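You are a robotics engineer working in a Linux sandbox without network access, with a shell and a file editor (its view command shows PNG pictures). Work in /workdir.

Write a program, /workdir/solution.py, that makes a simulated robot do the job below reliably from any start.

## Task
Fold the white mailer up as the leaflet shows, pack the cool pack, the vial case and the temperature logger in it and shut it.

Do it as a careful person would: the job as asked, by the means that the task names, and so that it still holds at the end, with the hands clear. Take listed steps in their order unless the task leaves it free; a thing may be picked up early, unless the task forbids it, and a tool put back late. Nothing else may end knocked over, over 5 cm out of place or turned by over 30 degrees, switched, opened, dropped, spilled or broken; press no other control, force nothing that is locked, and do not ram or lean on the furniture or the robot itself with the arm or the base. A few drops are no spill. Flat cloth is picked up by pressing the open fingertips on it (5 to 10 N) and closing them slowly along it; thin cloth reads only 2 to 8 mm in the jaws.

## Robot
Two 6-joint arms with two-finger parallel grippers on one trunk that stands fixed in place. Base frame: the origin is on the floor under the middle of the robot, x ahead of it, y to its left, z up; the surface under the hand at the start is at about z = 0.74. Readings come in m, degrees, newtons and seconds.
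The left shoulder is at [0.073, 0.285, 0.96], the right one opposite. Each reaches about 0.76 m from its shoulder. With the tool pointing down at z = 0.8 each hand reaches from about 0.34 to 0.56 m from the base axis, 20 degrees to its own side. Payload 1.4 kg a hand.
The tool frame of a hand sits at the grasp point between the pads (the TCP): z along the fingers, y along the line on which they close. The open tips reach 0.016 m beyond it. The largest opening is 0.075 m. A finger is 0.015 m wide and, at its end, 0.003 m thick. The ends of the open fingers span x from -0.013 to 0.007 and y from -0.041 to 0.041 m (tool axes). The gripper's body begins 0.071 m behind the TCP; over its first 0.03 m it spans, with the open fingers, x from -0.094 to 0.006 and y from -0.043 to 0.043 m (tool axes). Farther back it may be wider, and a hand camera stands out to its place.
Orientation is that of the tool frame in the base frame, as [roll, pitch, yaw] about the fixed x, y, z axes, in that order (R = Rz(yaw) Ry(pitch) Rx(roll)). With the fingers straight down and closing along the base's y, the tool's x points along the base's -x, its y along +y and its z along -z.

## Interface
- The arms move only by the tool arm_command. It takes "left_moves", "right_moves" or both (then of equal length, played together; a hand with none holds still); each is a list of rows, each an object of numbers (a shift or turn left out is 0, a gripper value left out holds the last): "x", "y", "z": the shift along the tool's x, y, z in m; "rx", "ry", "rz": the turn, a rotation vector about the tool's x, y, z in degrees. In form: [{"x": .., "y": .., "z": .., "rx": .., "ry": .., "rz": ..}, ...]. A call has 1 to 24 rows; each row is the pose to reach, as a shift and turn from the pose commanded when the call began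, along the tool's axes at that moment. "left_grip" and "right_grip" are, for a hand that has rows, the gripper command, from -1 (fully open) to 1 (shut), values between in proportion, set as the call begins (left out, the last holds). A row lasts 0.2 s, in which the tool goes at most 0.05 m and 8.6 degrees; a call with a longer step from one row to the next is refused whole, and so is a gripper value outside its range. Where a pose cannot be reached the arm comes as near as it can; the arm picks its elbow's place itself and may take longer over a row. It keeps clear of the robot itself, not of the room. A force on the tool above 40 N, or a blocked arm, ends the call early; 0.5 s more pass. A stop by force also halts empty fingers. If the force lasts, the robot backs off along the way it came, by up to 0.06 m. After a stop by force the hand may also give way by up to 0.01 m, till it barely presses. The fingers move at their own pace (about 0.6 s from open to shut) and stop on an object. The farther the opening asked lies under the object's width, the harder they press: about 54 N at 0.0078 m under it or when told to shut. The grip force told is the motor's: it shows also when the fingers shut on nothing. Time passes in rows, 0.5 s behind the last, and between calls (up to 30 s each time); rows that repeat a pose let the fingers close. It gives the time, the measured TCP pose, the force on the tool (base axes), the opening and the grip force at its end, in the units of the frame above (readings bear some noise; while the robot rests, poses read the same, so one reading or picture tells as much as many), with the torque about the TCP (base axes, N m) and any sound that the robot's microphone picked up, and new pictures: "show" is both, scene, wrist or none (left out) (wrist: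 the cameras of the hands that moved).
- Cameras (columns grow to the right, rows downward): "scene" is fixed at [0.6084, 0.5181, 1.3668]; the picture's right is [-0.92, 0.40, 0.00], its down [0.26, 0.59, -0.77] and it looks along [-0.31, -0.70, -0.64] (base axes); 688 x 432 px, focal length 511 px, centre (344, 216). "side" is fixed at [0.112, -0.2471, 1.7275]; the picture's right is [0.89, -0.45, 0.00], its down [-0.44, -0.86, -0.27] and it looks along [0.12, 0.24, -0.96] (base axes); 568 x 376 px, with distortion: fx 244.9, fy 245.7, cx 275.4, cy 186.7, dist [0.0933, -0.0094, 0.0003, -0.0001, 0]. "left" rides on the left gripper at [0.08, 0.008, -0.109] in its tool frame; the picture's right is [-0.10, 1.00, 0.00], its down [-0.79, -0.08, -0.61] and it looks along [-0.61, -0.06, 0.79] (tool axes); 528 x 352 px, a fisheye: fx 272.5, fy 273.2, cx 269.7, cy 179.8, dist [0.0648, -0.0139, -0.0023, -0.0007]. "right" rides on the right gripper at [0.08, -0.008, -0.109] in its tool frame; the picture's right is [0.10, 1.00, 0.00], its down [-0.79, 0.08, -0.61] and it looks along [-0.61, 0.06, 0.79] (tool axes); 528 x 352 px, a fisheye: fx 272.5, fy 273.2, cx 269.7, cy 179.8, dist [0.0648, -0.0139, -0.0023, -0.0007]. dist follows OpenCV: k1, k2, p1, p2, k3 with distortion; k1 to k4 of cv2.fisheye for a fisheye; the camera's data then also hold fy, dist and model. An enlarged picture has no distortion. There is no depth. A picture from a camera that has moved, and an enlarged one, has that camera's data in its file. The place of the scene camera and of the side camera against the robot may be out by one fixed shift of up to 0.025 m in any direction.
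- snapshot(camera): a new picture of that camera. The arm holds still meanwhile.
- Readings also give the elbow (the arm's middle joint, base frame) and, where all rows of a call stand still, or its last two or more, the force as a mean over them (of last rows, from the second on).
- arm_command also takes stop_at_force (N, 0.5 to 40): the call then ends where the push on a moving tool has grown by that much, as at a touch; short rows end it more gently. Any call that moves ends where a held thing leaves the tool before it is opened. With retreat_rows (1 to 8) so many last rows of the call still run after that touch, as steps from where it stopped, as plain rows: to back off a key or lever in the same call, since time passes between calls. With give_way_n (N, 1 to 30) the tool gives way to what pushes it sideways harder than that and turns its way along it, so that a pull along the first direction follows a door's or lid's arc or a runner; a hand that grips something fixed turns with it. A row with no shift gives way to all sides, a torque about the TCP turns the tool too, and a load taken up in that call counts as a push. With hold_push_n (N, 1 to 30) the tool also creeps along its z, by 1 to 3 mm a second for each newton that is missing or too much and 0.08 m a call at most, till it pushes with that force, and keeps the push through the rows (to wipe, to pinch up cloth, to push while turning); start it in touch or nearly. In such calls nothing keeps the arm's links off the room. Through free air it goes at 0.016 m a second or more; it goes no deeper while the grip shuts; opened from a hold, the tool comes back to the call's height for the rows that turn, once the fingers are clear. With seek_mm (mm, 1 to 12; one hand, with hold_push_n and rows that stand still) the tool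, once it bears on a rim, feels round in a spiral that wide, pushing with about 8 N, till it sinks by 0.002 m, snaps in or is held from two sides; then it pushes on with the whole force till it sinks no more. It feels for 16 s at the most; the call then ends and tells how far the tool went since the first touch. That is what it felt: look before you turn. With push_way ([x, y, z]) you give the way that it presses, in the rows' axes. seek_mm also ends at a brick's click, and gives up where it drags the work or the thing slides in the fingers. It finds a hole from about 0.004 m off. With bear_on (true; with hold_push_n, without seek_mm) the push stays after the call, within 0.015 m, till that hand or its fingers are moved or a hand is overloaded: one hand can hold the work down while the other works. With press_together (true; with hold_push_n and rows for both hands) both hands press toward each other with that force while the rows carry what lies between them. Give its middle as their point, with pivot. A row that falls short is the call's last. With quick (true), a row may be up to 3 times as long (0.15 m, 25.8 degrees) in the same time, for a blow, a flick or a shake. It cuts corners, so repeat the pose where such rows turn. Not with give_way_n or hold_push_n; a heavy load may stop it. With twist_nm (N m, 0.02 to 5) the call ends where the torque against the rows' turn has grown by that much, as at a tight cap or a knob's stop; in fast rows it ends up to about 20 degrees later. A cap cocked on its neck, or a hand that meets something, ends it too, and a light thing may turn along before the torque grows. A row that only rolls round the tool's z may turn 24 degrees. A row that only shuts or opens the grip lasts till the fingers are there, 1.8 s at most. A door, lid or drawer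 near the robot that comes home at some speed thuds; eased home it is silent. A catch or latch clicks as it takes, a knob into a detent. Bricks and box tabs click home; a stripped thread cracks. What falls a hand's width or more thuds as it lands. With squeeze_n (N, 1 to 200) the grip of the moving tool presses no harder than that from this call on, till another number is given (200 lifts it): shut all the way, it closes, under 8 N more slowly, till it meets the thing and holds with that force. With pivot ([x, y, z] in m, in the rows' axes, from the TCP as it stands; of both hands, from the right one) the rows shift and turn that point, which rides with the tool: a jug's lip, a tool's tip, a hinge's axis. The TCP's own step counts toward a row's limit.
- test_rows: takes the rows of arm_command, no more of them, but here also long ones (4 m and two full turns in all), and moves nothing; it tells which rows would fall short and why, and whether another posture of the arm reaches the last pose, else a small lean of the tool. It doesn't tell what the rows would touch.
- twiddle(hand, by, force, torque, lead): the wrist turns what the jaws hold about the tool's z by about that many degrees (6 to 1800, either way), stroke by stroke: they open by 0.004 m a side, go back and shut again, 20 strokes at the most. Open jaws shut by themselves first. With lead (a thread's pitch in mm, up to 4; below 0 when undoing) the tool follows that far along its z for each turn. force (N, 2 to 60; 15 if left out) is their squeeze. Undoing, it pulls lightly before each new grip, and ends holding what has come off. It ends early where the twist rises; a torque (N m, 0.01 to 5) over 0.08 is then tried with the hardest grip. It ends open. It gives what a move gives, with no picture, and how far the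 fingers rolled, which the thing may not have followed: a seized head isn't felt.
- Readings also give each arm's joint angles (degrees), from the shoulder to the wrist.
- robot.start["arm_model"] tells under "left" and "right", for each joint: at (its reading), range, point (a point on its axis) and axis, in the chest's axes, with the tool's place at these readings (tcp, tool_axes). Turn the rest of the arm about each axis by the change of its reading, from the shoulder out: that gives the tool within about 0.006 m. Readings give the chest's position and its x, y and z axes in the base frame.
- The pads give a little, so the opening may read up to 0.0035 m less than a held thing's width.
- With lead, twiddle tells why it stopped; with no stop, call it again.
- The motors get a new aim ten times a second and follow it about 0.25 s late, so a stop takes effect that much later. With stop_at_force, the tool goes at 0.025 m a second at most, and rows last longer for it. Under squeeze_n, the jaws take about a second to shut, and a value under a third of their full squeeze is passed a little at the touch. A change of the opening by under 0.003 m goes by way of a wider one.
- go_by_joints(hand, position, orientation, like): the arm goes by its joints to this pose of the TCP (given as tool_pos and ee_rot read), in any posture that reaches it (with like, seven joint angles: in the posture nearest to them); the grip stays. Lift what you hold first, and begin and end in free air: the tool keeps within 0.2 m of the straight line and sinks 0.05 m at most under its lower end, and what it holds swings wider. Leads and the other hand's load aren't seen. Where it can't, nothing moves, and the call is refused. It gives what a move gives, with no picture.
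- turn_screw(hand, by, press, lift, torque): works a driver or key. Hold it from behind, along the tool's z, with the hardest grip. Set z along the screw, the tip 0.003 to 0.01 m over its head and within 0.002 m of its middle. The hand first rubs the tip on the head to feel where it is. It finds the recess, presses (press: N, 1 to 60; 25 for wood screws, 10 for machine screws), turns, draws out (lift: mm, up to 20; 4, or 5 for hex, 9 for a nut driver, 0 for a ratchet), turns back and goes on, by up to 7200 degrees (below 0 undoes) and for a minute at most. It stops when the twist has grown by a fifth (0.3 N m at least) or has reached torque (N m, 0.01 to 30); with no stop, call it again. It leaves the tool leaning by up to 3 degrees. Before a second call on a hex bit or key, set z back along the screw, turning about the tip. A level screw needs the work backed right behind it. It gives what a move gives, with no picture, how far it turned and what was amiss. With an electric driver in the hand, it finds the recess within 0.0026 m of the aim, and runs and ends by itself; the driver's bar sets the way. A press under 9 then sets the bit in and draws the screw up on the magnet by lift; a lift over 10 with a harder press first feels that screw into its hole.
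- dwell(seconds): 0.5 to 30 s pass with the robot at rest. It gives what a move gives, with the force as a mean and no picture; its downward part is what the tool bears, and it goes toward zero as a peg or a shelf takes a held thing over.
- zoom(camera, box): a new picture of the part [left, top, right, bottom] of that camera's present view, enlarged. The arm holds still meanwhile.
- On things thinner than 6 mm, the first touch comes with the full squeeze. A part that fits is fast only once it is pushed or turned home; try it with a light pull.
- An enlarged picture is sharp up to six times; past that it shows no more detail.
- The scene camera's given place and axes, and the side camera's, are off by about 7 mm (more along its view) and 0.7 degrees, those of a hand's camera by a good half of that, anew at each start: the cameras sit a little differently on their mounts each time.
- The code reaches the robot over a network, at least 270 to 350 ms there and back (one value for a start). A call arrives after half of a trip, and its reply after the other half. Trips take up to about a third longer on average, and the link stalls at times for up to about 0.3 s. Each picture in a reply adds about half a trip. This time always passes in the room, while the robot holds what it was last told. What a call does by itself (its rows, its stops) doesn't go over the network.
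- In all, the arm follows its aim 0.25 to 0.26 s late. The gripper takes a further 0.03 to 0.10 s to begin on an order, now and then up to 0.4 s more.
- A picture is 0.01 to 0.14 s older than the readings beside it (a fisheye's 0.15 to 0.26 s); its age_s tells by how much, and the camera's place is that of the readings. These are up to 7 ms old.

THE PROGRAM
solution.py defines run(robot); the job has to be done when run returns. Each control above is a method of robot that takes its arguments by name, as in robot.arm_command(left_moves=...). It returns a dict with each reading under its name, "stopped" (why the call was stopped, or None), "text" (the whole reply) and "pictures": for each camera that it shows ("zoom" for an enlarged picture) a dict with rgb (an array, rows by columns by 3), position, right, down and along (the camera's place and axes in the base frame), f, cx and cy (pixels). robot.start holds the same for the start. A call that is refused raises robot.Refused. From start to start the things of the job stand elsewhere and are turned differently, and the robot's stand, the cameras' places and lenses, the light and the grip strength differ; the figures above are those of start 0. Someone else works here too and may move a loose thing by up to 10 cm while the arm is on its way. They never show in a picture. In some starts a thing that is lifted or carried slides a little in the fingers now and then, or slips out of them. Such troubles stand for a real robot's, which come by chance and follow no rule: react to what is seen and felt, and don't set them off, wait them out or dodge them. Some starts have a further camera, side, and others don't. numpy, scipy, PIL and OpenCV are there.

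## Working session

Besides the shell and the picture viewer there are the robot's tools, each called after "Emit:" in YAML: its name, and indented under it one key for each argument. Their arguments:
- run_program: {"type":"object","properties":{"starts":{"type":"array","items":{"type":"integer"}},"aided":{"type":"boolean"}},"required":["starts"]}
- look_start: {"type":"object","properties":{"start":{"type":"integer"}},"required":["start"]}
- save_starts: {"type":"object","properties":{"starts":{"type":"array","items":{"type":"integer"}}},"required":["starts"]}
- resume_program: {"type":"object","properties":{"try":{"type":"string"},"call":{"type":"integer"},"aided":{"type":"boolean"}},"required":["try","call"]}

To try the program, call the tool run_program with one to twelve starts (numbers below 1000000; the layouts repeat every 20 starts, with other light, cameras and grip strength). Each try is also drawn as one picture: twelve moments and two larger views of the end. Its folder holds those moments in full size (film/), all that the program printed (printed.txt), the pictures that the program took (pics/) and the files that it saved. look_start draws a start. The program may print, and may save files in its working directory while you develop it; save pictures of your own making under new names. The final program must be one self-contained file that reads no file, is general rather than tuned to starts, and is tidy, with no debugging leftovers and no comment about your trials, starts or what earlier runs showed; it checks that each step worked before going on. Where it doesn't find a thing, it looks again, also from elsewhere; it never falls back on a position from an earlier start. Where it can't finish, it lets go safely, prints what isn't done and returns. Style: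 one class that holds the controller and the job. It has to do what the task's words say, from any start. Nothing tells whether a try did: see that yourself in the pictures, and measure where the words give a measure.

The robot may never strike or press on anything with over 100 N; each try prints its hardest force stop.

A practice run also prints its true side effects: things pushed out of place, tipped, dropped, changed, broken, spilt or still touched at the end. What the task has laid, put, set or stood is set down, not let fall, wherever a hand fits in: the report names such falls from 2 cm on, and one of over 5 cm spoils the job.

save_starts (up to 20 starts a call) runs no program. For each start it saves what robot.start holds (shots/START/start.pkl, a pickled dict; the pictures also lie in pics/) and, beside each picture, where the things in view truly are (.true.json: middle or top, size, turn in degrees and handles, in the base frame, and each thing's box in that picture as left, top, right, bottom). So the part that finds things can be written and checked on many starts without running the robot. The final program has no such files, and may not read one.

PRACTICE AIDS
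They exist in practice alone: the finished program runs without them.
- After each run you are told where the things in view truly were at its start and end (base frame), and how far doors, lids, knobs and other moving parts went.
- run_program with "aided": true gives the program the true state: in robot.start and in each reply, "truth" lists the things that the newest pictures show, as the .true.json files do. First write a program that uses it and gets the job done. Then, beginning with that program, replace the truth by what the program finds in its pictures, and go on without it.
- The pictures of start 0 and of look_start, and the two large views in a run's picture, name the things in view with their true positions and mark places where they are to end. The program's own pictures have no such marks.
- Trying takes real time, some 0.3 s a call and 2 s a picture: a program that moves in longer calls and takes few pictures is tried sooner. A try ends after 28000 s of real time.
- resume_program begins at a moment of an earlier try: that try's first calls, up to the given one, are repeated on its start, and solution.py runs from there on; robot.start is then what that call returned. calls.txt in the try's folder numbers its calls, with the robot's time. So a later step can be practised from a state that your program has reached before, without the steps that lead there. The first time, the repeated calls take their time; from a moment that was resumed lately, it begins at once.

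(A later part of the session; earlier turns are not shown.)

View /workdir/v/sheet0.jpg

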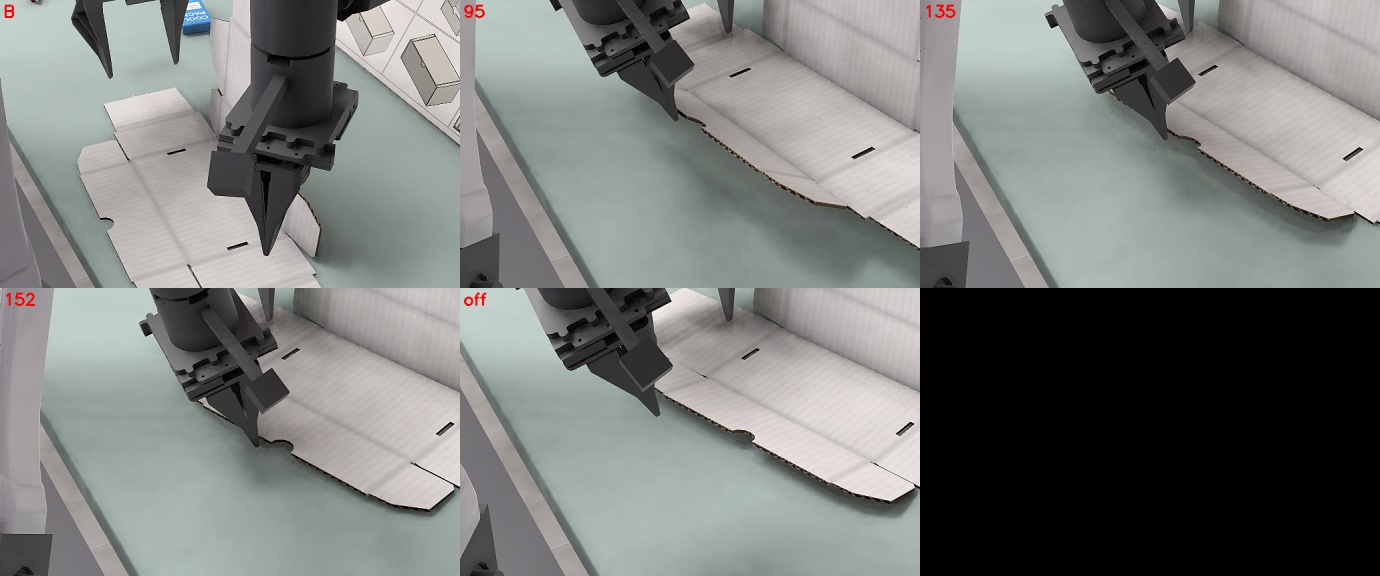

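```bash
cd /workdir; ls; wc -l *.py
```

```text
__pycache__
body.py
cal9.pkl
calib.py
cam.py
dev.py
exp1.py
exp2.py
fake.py
gapinfo.py
geo.py
job.py
kin.py
kpfit.py
last.sh
model.py
pics
poses.json
q1.py
rect.py
runs
shots
solution.py
start0
t1.py
t2.py
t3.py
t4.py
t5.py
t6.py
t7.py
t8.py
t9.py
top.py
v
x9.pkl
   30 body.py
   33 calib.py
   15 cam.py
  129 dev.py
   23 exp1.py
   65 exp2.py
   31 fake.py
    8 gapinfo.py
   25 geo.py
   43 job.py
   45 kin.py
    9 kpfit.py
   97 model.py
   17 q1.py
   15 rect.py
   24 solution.py
   15 t1.py
   16 t2.py
   39 t3.py
   12 t4.py
   22 t5.py
   21 t6.py
   17 t7.py
   12 t8.py
   14 t9.py
   18 top.py
  795 total
```

```bash
cd /workdir; cat dev.py job.py exp2.py solution.py last.sh
```

```text
import numpy as np, cv2, pickle, json, sys
from calib import *
import body, gapinfo
np.set_printoptions(precision=1,suppress=True,linewidth=200)
H=('left','right')
TIP=np.array([-1,0,16.])
SHORT={'front wall':'F','back wall':'B','lid':'lid','tuck flap':'tuck'}
for s_ in ('left','right'):
    for n,k in (('front ear','fe'),('back ear','be'),('outer wall','o'),('wall top','t'),('inner wall','i'),('lid wing','w')): SHORT[s_+' '+n]=s_[0].upper()+k
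KP=np.array([80,80,80,10,10,10.])
FLEX=np.array([.03,.03,.03,.13,.13,.13])
class Dev:
    def __init__(s,robot,start=9,state=None):
        s.robot=robot; s.r=robot.start; s.out=open('log.txt','w'); s.n=0; s.ims=[]
        st=pickle.load(open(f'/workdir/shots/{start}/start.pkl','rb')); s.sc=st['pictures']['scene']
        X=pickle.load(open(f'/workdir/x{start}.pkl','rb'))
        s.arm={h:Arm(st['arm_model'][h],h) for h in H}
        for h in H: s.arm[h].x=X[h]
        s.q={h:joints(s.r,h) for h in H}
        x,y,a=json.load(open('/workdir/poses.json'))[str(start)]
        s.F=T([x,y,0.74],rz(np.degrees(a))); s.sc=moved(s.sc,fit_cam(s.sc,(x,y,a))[0])
        s.ang={}; s.w={h:s.r[h+'_gripper_width']*1000 for h in H}
        s.f={h:np.zeros(3) for h in H}; s.at={h:TIP for h in H}; s.qn=dict(s.q); s.data=[]
        s.states={}
        if state: s.n=state[1]; s.q,s.qn,s.f,s.at,s.F,s.w=pickle.load(open(f'/workdir/runs/{state[0]}/state.pkl','rb'))[s.n]; s.r=dict(s.r,truth=s.r.get('truth',[]))
    def log(s,*a): print(*a,file=s.out,flush=True); s.keep()
    def keep(s): s.states[s.n]=pickle.loads(pickle.dumps((s.q,s.qn,s.f,s.at,s.F,s.w)))
    def P(s,p,R,at=TIP):
        R=s.F[:3,:3]@R
        return T(s.F[:3,:3]@np.array(p)/1000+s.F[:3,3]-R@np.array(at)/1000,R)
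    def aim(s,h): return s.arm[h].true(s.qn[h])
    def load(s,h,q,f):
        M,P,A,_=s.arm[h].K.chain(q+s.arm[h].x[:6]); c=M[:3,:3]@s.at[h]/1000+M[:3,3]
        return np.cross(A,c-P)@(s.F[:3,:3]@f)/KP*(1+FLEX)
    def now(s,h): q=joints(s.r,h); return s.arm[h].true(q-FLEX*(s.q[h]-q))
    def where(s,h,at=None):
        if at is None: at=s.at[h]
        M=np.linalg.inv(s.F)@s.now(h); return M[:3,3]*1000+M[:3,:3]@at
    def go(s,step=0.03,turn=7,hold=0,**kw):
        tg={h:kw.pop(h) for h in H if h in kw}
        tg={h:(v if isinstance(v,list) else [v]) for h,v in tg.items()}
        tg={h:[(g if isinstance(g,tuple) else (g,(0,0,0))) for g in v] for h,v in tg.items()}
        path={h:[] for h in tg}; cur={h:(s.aim(h),s.f[h]) for h in tg}
        for k in range(max(map(len,tg.values()))):
            nx={h:v[min(k,len(v)-1)] for h,v in tg.items()}
            nx={h:(g,np.array(f,float)) for h,(g,f) in nx.items()}
            n=1
            for h in tg:
                d=diff(cur[h][0],nx[h][0]); df=np.linalg.norm(cur[h][1]-nx[h][1])
                n=max(n,int(np.ceil((np.linalg.norm(d[:3])+4*df)/1000/step)),int(np.ceil((np.linalg.norm(d[3:])+1.3*df)/turn)))
            for h in tg: path[h]+=[(interp(cur[h][0],nx[h][0],(i+1)/n),cur[h][1]+(nx[h][1]-cur[h][1])*(i+1)/n) for i in range(n)]
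            cur=nx
        Q={}; QN={}
        for h in tg:
            path[h]+=[cur[h]]*hold; q=s.qn[h]; Q[h]=[]; QN[h]=[]; a=s.arm[h]
            for G,f in path[h]:
                q,e=a.solve(G,q); qc=q+s.load(h,q,f)
                if e>1e-3 or np.any(qc<a.K.lim[:,0]) or np.any(qc>a.K.lim[:,1]):
                    s.log('LIMIT',h,np.degrees(qc),e); qc=np.clip(qc,a.K.lim[:,0]+0.01,a.K.lim[:,1]-0.01); q=np.clip(q,a.K.lim[:,0]-0.2,a.K.lim[:,1]+0.2)
                Q[h].append(qc); QN[h].append(q)
        N=len(Q[h])
        for k in H:
            if k+'_grip' in kw: s.w[k]=(1-kw[k+'_grip'])*37.5
        g,i=min((body.gap(*[body.arm_spheres(s.arm[k].K,Q[k][i] if k in Q else s.q[k],k,s.w[k]) for k in H]),i) for i in range(N))
        if g<0.008: s.log('GAP',round(g*1000),i,N,*gapinfo.info(s,{k:Q[k][i] if k in Q else s.q[k] for k in H}))
        g=min(body.platform_gap(body.arm_spheres(s.arm[k].K,q,k,s.w[k])) for k in Q for q in Q[k])
        if g<0.008: s.log('PLATFORM',round(g*1000))
        for i in range(0,N,24):
            a={}
            for h in tg:
                K=s.arm[h].K; A=np.linalg.inv(K.fk(s.q[h])); a[h+'_moves']=[]
                for q in Q[h][i:i+24]:
                    D=A@K.fk(q); a[h+'_moves'].append(dict(zip(('x','y','z','rx','ry','rz'),map(float,np.r_[D[:3,3],np.degrees(rlog(D[:3,:3]))]))))
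            s.r=s.robot.arm_command(**a,**kw); s.n+=1
            for h in tg:
                s.q[h]=Q[h][i:i+24][-1]; s.qn[h]=QN[h][i:i+24][-1]; s.f[h]=path[h][i:i+24][-1][1]
            for h in H: s.data.append((h,s.q[h],joints(s.r,h),s.r[h+'_wrist_force'],s.r[h+'_ft_torque']))
            extra=[k+': '+str(v) for k,v in s.r.items() if not (k in('t','text','stopped','truth','pictures') or k.startswith(('left_','right_','chest')) or 'allow a turn' in k or 'stops so far' in k)]
            if extra: s.log('  NOTE',extra)
            if s.r['stopped'] or any('reach' in e for e in extra):
                s.log('  STOP',s.r['stopped'])
                for h in tg: s.q[h]=s.qn[h]=joints(s.r,h); s.f[h]=np.zeros(3)
                break
        return s.r
    def to(s,h,G,n=2,**kw):
        s.go(**{h:G},hold=1,**kw)
        for _ in range(n):
            E=G@np.linalg.inv(s.now(h))
            if np.linalg.norm(diff(G,s.now(h))[:3])<0.7: break
            A=s.aim(h); A[:3,3]+=(G[:3,3]-s.now(h)[:3,3])*0.8; s.go(**{h:A},hold=1)
    def grip(s,**g):
        s.go(**{h:(s.aim(h),s.f[h]) for h in g},hold=2,**{h+'_grip':float(np.clip(1-2*w/75,-1,1)) for h,w in g.items()})
    def angles(s,r=None):
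        out={}
        for t in (r or s.r).get('truth',[]):
            if 'now' in t: out[SHORT[t['name'][13:]]]=t['now']
            elif t['name']=='white mailer':
                c=np.linalg.inv(s.F)@np.r_[t['centre'],1]; out['pos']=[round(c[0]*1000),round(c[1]*1000),round(c[2]*1000),round(t['yaw']+90-np.degrees(np.arctan2(s.F[1,0],s.F[0,0]))),t['tilt']]
        s.ang=out
        return ' '.join(f'{k}={v}' for k,v in sorted(out.items()) if k=='pos' or abs(v)>0.5)
    def refit(s):
        P=[];Q=[]; PV={'front wall':(-51.5,0),'back wall':(51.5,0),'left outer wall':(0,93.4),'right outer wall':(0,-93.4)}
        for t in s.r['truth']:
            if t['name']=='white mailer': P.append((0,0));Q.append(t['centre'][:2]); yaw=np.radians(t['yaw']+90)
            if t['name'][13:] in PV: P.append(PV[t['name'][13:]]);Q.append(t['pivot'][:2])
        if not P: return
        P=np.array(P)/1000;Q=np.array(Q); p=P-P.mean(0); q=Q-Q.mean(0)
        if len(P)>2: yaw=np.arctan2((p[:,0]*q[:,1]-p[:,1]*q[:,0]).sum(),(p*q).sum())
        R=rz(np.degrees(yaw)); s.F=T(np.r_[Q.mean(0)-R[:2,:2]@P.mean(0),0.74],R)
    def show(s,name,hands=H,at=None):
        s.log(s.n,name,'|',*[f'{h[0]} {s.where(h,at)} e{diff(s.aim(h),s.now(h))[:3]} f{np.array(s.r[h+"_wrist_force"])}' for h in hands],'|',s.angles())
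    def pic(s,name,c=(30,0,30),size=130,cam='scene'):
        if cam=='scene':
            q=project(s.sc,(s.F@np.r_[np.array(c)/1000,1])[:3]); w=size; hh=size*0.628
            r=s.robot.zoom(camera='scene',box=[float(max(0,q[0]-w)),float(max(0,q[1]-hh)),float(q[0]+w),float(q[1]+hh)]); im=r['pictures']['zoom']['rgb']
        else:
            r=s.robot.snapshot(camera=cam); im=cv2.resize(r['pictures'][cam]['rgb'],(688,432))
        s.n+=1
        im=np.clip((im[:,:,::-1]/255.)**0.8*255,0,255).astype(np.uint8).copy()
        cv2.putText(im,name,(5,25),0,0.8,(0,0,255),2); s.ims.append(im)
        s.log(s.n,'PIC',name,s.angles(r))
        s.sheet()
    def sheet(s):
        for j in range(0,len(s.ims),12):
            I=s.ims[j:j+12]; k=2 if len(I)<=4 else 3
            I=[cv2.resize(i,(1380//k,866//k),interpolation=cv2.INTER_AREA) for i in I]
            while len(I)%k: I.append(0*I[0])
            cv2.imwrite('sheet%d.jpg'%(j//12),np.vstack([np.hstack(I[i:i+k]) for i in range(0,len(I),k)]))
    def save(s): s.keep(); pickle.dump(s.states,open('state.pkl','wb')); pickle.dump(s.data,open('data.pkl','wb')); s.log('calls',s.n)
from dev import *
SG={'left':1,'right':-1}; OTHER={'left':'right','right':'left'}
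def cs(a): return np.cos(np.radians(a)),np.sin(np.radians(a))
class Job(Dev):
    def W(s,h,p,z,x,f=(0,0,0),finger=None,w=None):
        """waypoint in own-side coordinates (v>0 is the hand's side); finger = direction of the finger whose pad edge is placed"""
        m=np.array([1,SG[h],1]); R=ori(m*z,m*x); w=s.w[h] if w is None else w
        s.at[h]=np.array([-1,0 if finger is None else np.sign(R[:,1]@(m*finger))*w/2,16])
        return s.P(m*p,R,s.at[h]),m*np.array(f,float)
    def mv(s,h,*W,w=None,**kw):
        if w is not None: kw[h+'_grip']=float(np.clip(1-2*w/75,-1,1))
        return s.go(**{h:list(W)},**kw)
    def press(s,h,u,v,f=18,t=25,w=75):
        z,x=(0,-cs(t)[1],-cs(t)[0]),(0,1,0)
        s.mv(h,s.W(h,(u,v,70),z,x),w=w)
        s.mv(h,s.W(h,(u,v,12),z,x),s.W(h,(u,v,4),z,x),s.W(h,(u,v,4),z,x,(0,0,-f)),hold=1); s.show('press',[h])
    def lift(s,h,dz=70):
        G=s.aim(h); U=G.copy(); U[2,3]+=dz/1000; s.mv(h,G,U)
    def pry_wing(s,h):
        z,x=(0.1,-0.14,-1),(-1,0,0); W=lambda v,w,f=(0,0,0): s.W(h,(170,v,w),z,x,f,finger=(0,1,0),w=75)
        s.mv(h,W(142,60),w=75); s.to(h,W(140,8)[0])
        s.mv(h,W(139,1,(0,0,-2)),hold=1); s.show('down',[h])
        s.mv(h,W(132,1,(0,-2,-2)),W(132,0.5,(0,-4.5,-2)),step=0.005,hold=1); s.show('push',[h])
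        E=lambda a: W(82.3+50*cs(a)[0],1+50*cs(a)[1],(0,-4.5*cs(a)[0],3-4.5*cs(a)[1]))
        s.mv(h,E(15),E(30),E(42),step=0.05,turn=8.5); s.show('lift',[h])
        s.mv(h,W(150,35)); s.show('free',[h])
    def raise_back(s,h):
        def W(a,v,r=118,n=2,f=0,push=0):
            c,n_=cs(a)
            return s.W(h,(51.5+r*c-n*n_,v,n*c+r*n_),(0.1*c,-0.88,-0.45),(-c,0,-n_),(-f*n_,-push,f*c),finger=(n_,0,-c),w=75)
        s.mv(h,W(0,150,n=35),w=75); s.to(h,W(0,140,n=8)[0])
        s.mv(h,W(0,138,n=3,f=-1.5),hold=1); s.show('down',[h])
        s.mv(h,W(0,125,n=3,f=-1.5,push=2),W(0,112,n=4,push=2),step=0.006); s.show('in',[h])
        s.mv(h,W(8,100,f=2,push=2),W(16,90,f=2,push=1),step=0.01); s.show('in',[h]); s.pic('under',(150,-80,30),90)
        s.mv(h,*[W(a,85,f=2) for a in range(25,96,10)],hold=1); s.show('raised',[h]); s.pic('raised',(50,-50,80),130)
        s.mv(h,*[W(a,85) for a in range(85,34,-10)],W(35,165)); s.show('out',[h])
    def flatten_back(s,h,top=163):
        def W(a,v=70,r=100,f=0,n=5):
            c,n_=cs(a)
            return s.W(h,(51.5+r*c+n*n_,v,1.5-n*c+r*n_),(-0.15*n_,-0.83,-0.55),(-1,0,0),(-f*n_,0,f*c))
        s.mv(h,W(28,165),w=0,hold=3)
        s.mv(h,W(28),*[W(a,f=2) for a in np.linspace(40,top,13)],hold=2); s.show('flat',[h]); s.pic('flat',(-20,0,30),130)
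        s.mv(h,*[W(a) for a in np.linspace(top,70,10)],W(70,170),hold=1); s.show('out',[h])
from job import *
UP=np.array([0,0,1.])
def tilt(front=0,out=0): return np.array([np.tan(np.radians(front)),-np.tan(np.radians(out)),-1])
class J2(Job):
    def hold(d,h,u,v,w=75,f=(0,0,-20),out=25,front=0,bias=0,hi=60):
        z,x=tilt(front,out),(0,1,0)
        def W(ww,f=(0,0,0)):
            G=d.W(h,(u,v,ww),z,x,f); d.at[h]=d.at[h]+np.array([0,bias*np.sign(G[0][0,1]),0]); return G
        d.mv(h,W(hi),w=w); d.mv(h,W(12),W(4),W(4,f),hold=1); d.show('hold',[h])
    def pry(d,h,o,e,L,x,N=12,top=45,rows=2,P=3,ft=2,pitch=(0,0,0),key=None,lat=(0,0,0)):
        o,e=np.array(o,float),np.array(e,float); z=-UP+pitch
        W=lambda r,w,f=(0,0,0): d.W(h,o+e*(r+3)+UP*w,z,x,f)
        d.mv(h,W(L+12,50),w=0); d.to(h,W(L+7,8)[0])
        d.mv(h,W(L+5,1,-P*UP),hold=1); a=d.where(h)
        d.mv(h,W(L,1,-N/2*e-P*UP),W(L,0.5,-N*e-P*UP+lat),step=0.015,hold=1); b=d.where(h)
        def E(a):
            c,n=cs(a); return W(L*c,0.5+L*n,(-N*c-ft*n)*e+(-N*n+ft*c)*UP+lat)
        d.mv(h,*[E(a) for a in np.linspace(0,top,rows+1)[1:]],step=0.05,turn=8.5); c=d.where(h); d.angles(); mid=d.ang.get(key)
        d.mv(h,W(L+10,55)); A=d.angles()
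        d.log(d.n,key,dict(N=N,rows=rows),'down',a,'push',b,'lift',c,'mid',mid,'rest',d.ang.get(key),'|',A)
    def arc(d,h,o,e,L,z,x,slope,M,dep=12,along=0,lead=0):
        """function a -> waypoint of the closed fingertips pushing a flap round"""
        o,e=np.array(o,float),np.array(e,float); D=lambda a: e*cs(a)[0]+UP*cs(a)[1]
        R=ori(z,x)
        def W(a,k=1,dep=dep,off=0,dv=0):
            n=D(a+90); p=o+UP*1.5+L*D(a)-dep*D(max(a,slope))-(1.5+off)*n
            p=p-n*(3*abs(R[:,1]@n)+6.5*abs(R[:,0]@n)); p[2]=max(p[2],3*abs(R[2,1])+6.5*abs(R[2,0])); p[1]+=dv
            return d.W(h,p,z,x,k*((M/(L-dep)*1000+lead)*n-(along if a<slope else 0)*D(a)))
        return W
    def pry1(d,h,o,e,L,x,key,P=22,N=11,roll=24,PB=4,rows=3,gap=4,pitch=0):
        o,e=np.array(o,float),np.array(e,float); m=np.array([1,SG[h],1])
        def W(r,w,t,f=0,pb=0,wd=75):
            c,n=cs(t); G=d.W(h,o+e*r+UP*(w+6.5*cs(pitch)[1]),(-UP*c+e*n)*cs(pitch)[0]-np.array(x)*cs(pitch)[1],x,-f*UP,finger=-e,w=wd)
            if f: d.at[h]=d.at[h]*[1,1-2*pb/f,1]
            return G
        r=L+gap-75
        d.mv(h,W(r,45,-2.3),w=75,squeeze_n=200); d.to(h,W(r,12,-2.3)[0])
        d.mv(h,W(r,4,-2.3),W(r,3,-2.3,P,PB),hold=1); a=d.where(h)
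        d.mv(h,W(r+1,3,-2.3,P,PB,wd=73),w=0,squeeze_n=N,hold=3); w0=d.r[h+'_gripper_width']*1000; f0=np.array(d.r[h+'_wrist_force'])
        wd=max(w0,60)
        d.mv(h,*[W(L-wd,3,t,P,-2,wd=wd) for t in np.linspace(-2.3,roll,rows+1)[1:]],turn=8.5,step=0.05); w1=d.r[h+'_gripper_width']*1000; d.angles(); mid=d.ang.get(key); f1=np.array(d.r[h+'_wrist_force'])
        d.mv(h,W(L-wd,3,roll,P/2,0,wd=wd),W(L-wd,3,roll/2,3,0,wd=wd),w=75,squeeze_n=200); d.mv(h,W(r,45,0)); A=d.angles()
        d.log(d.n,key,dict(P=P,N=N,roll=roll),'down',a,'w',round(w0,1),round(w1,1),'f',f0,f1,'mid',mid,'rest',d.ang.get(key),'|',A); d.refit()

    def lidarc(d,h,out=58):
        z,x=(0,-cs(out)[1],-cs(out)[0]),(-1,0,0); R=ori(z,x)
        def W(a,v,r=118,f=0,off=0,push=0):
            c,n_=cs(a); n=np.array([-n_,0,c]); p=np.array([51.5+r*c,v,1.5+r*n_])-n*(1.5+off+3*abs(R[:,1]@n)+6.5*abs(R[:,0]@n))
            p[2]=max(p[2],3*abs(R[2,1]))
            return d.W(h,p,z,x,f*n+[0,-push,0])
        return W
    def shovel(d,h,out=64):
        def W(a,v,r=118,n=0,f=0,push=0):
            c,n_=cs(a)
            return d.W(h,(51.5+r*c-n*n_,v,n*c+r*n_),(0,-cs(out)[1],-cs(out)[0]),(-c,0,-n_),(-f*n_,-push,f*c),finger=(n_,0,-c),w=75)
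        return W
    def drag(d,h,u,v,du,dv=0,w=75,out=44):
        d.hold(h,u,v,w=w,f=(0,0,-7),out=out)
        z,x=tilt(0,out),(0,1,0); n=np.hypot(du,dv)
        d.mv(h,d.W(h,(u,v,4),z,x,(3*du/n,3*dv/n,-7)),d.W(h,(u+du,v+dv,4),z,x,(3*du/n,3*dv/n,-7)),step=0.01); d.show('drag',[h]); d.lift(h,40); d.refit()
    def see(d,name):
        A={}
        for c in ('side','scene'):
            r=d.robot.snapshot(camera=c); d.n+=1; d.angles(r); A.update(d.ang)
        d.log(d.n,'SEE',name,' '.join(f'{k}={v}' for k,v in sorted(A.items()) if k=='pos' or abs(v)>0.5))
import sys; sys.path.insert(0,'/workdir')
from exp2 import *
def run(robot):
    d=J2(robot,state=('027_start9',31))
    W=d.lidarc('right',out=20)
    d.mv('right',W(145,45,r=48,f=10),W(152,45,r=48,f=19),step=0.015,hold=3); d.show('press',['right'])
    d.mv('right',W(148,45,r=48),W(135,45,r=55))
    W=d.lidarc('right')
    d.mv('right',*[W(a,65,r=80) for a in (125,105,90,70)],W(70,170,r=80))
    d.mv('right',d.W('right',(-50,250,150),(0,0,-1),(-1,1,0))); d.lift('left'); d.pic('B',(30,0,60),140); d.refit()
    d.drag('left',-5,160,35)
    d.pry1('right',(-51.5,35,0),(-1,0,0),59,(0,1,0),'F',roll=22)
    d.mv('right',d.W('right',(-100,20,80),(0,0,-1),(0,1,0)),w=0)
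    d.hold('left',-5,160,w=75,out=44)
    z=tilt(18,10); W=d.arc('right',(-51.5,-25,0),(-1,0,0),59,z,(0,1,0),80,0.19,along=4,lead=2)
    d.mv('right',d.W('right',(-122,-25,40),z,(0,1,0)),d.W('right',(-120,-25,4),z,(0,1,0)),hold=1); d.show('pre')
    d.mv('right',d.W('right',(-112,-25,3),z,(0,1,0),(4,0,0)),step=0.01,hold=1); d.show('touch')
    d.mv('right',W(25),W(35),W(50),step=0.015); d.show('50')
    d.mv('right',W(65),W(80),W(95),step=0.015); d.show('95'); d.pic('95',(-50,0,20),110)
    d.mv('right',W(110),W(125),W(135),step=0.015); d.show('135'); d.pic('135',(-50,0,20),110)
    d.mv('right',W(145,1.8),W(152,3.2),step=0.015,hold=3); d.show('152'); d.pic('152',(-50,0,20),110)
    d.mv('right',*[W(a,0) for a in (145,130,110,90,70)],d.W('right',(-100,80,110),z,(0,1,0))); d.show('off'); d.pic('off',(-50,0,20),110)
    d.lift('left'); d.refit(); d.see('end')
    d.save()
#!/bin/bash
D=$(ls -d /workdir/runs/* | sort -V | tail -1); echo $D; cat $D/log.txt | cut -c1-290; for f in $D/sheet*.jpg; do cp $f /workdir/v/; done; tail -n 8 $D/printed.txt
```

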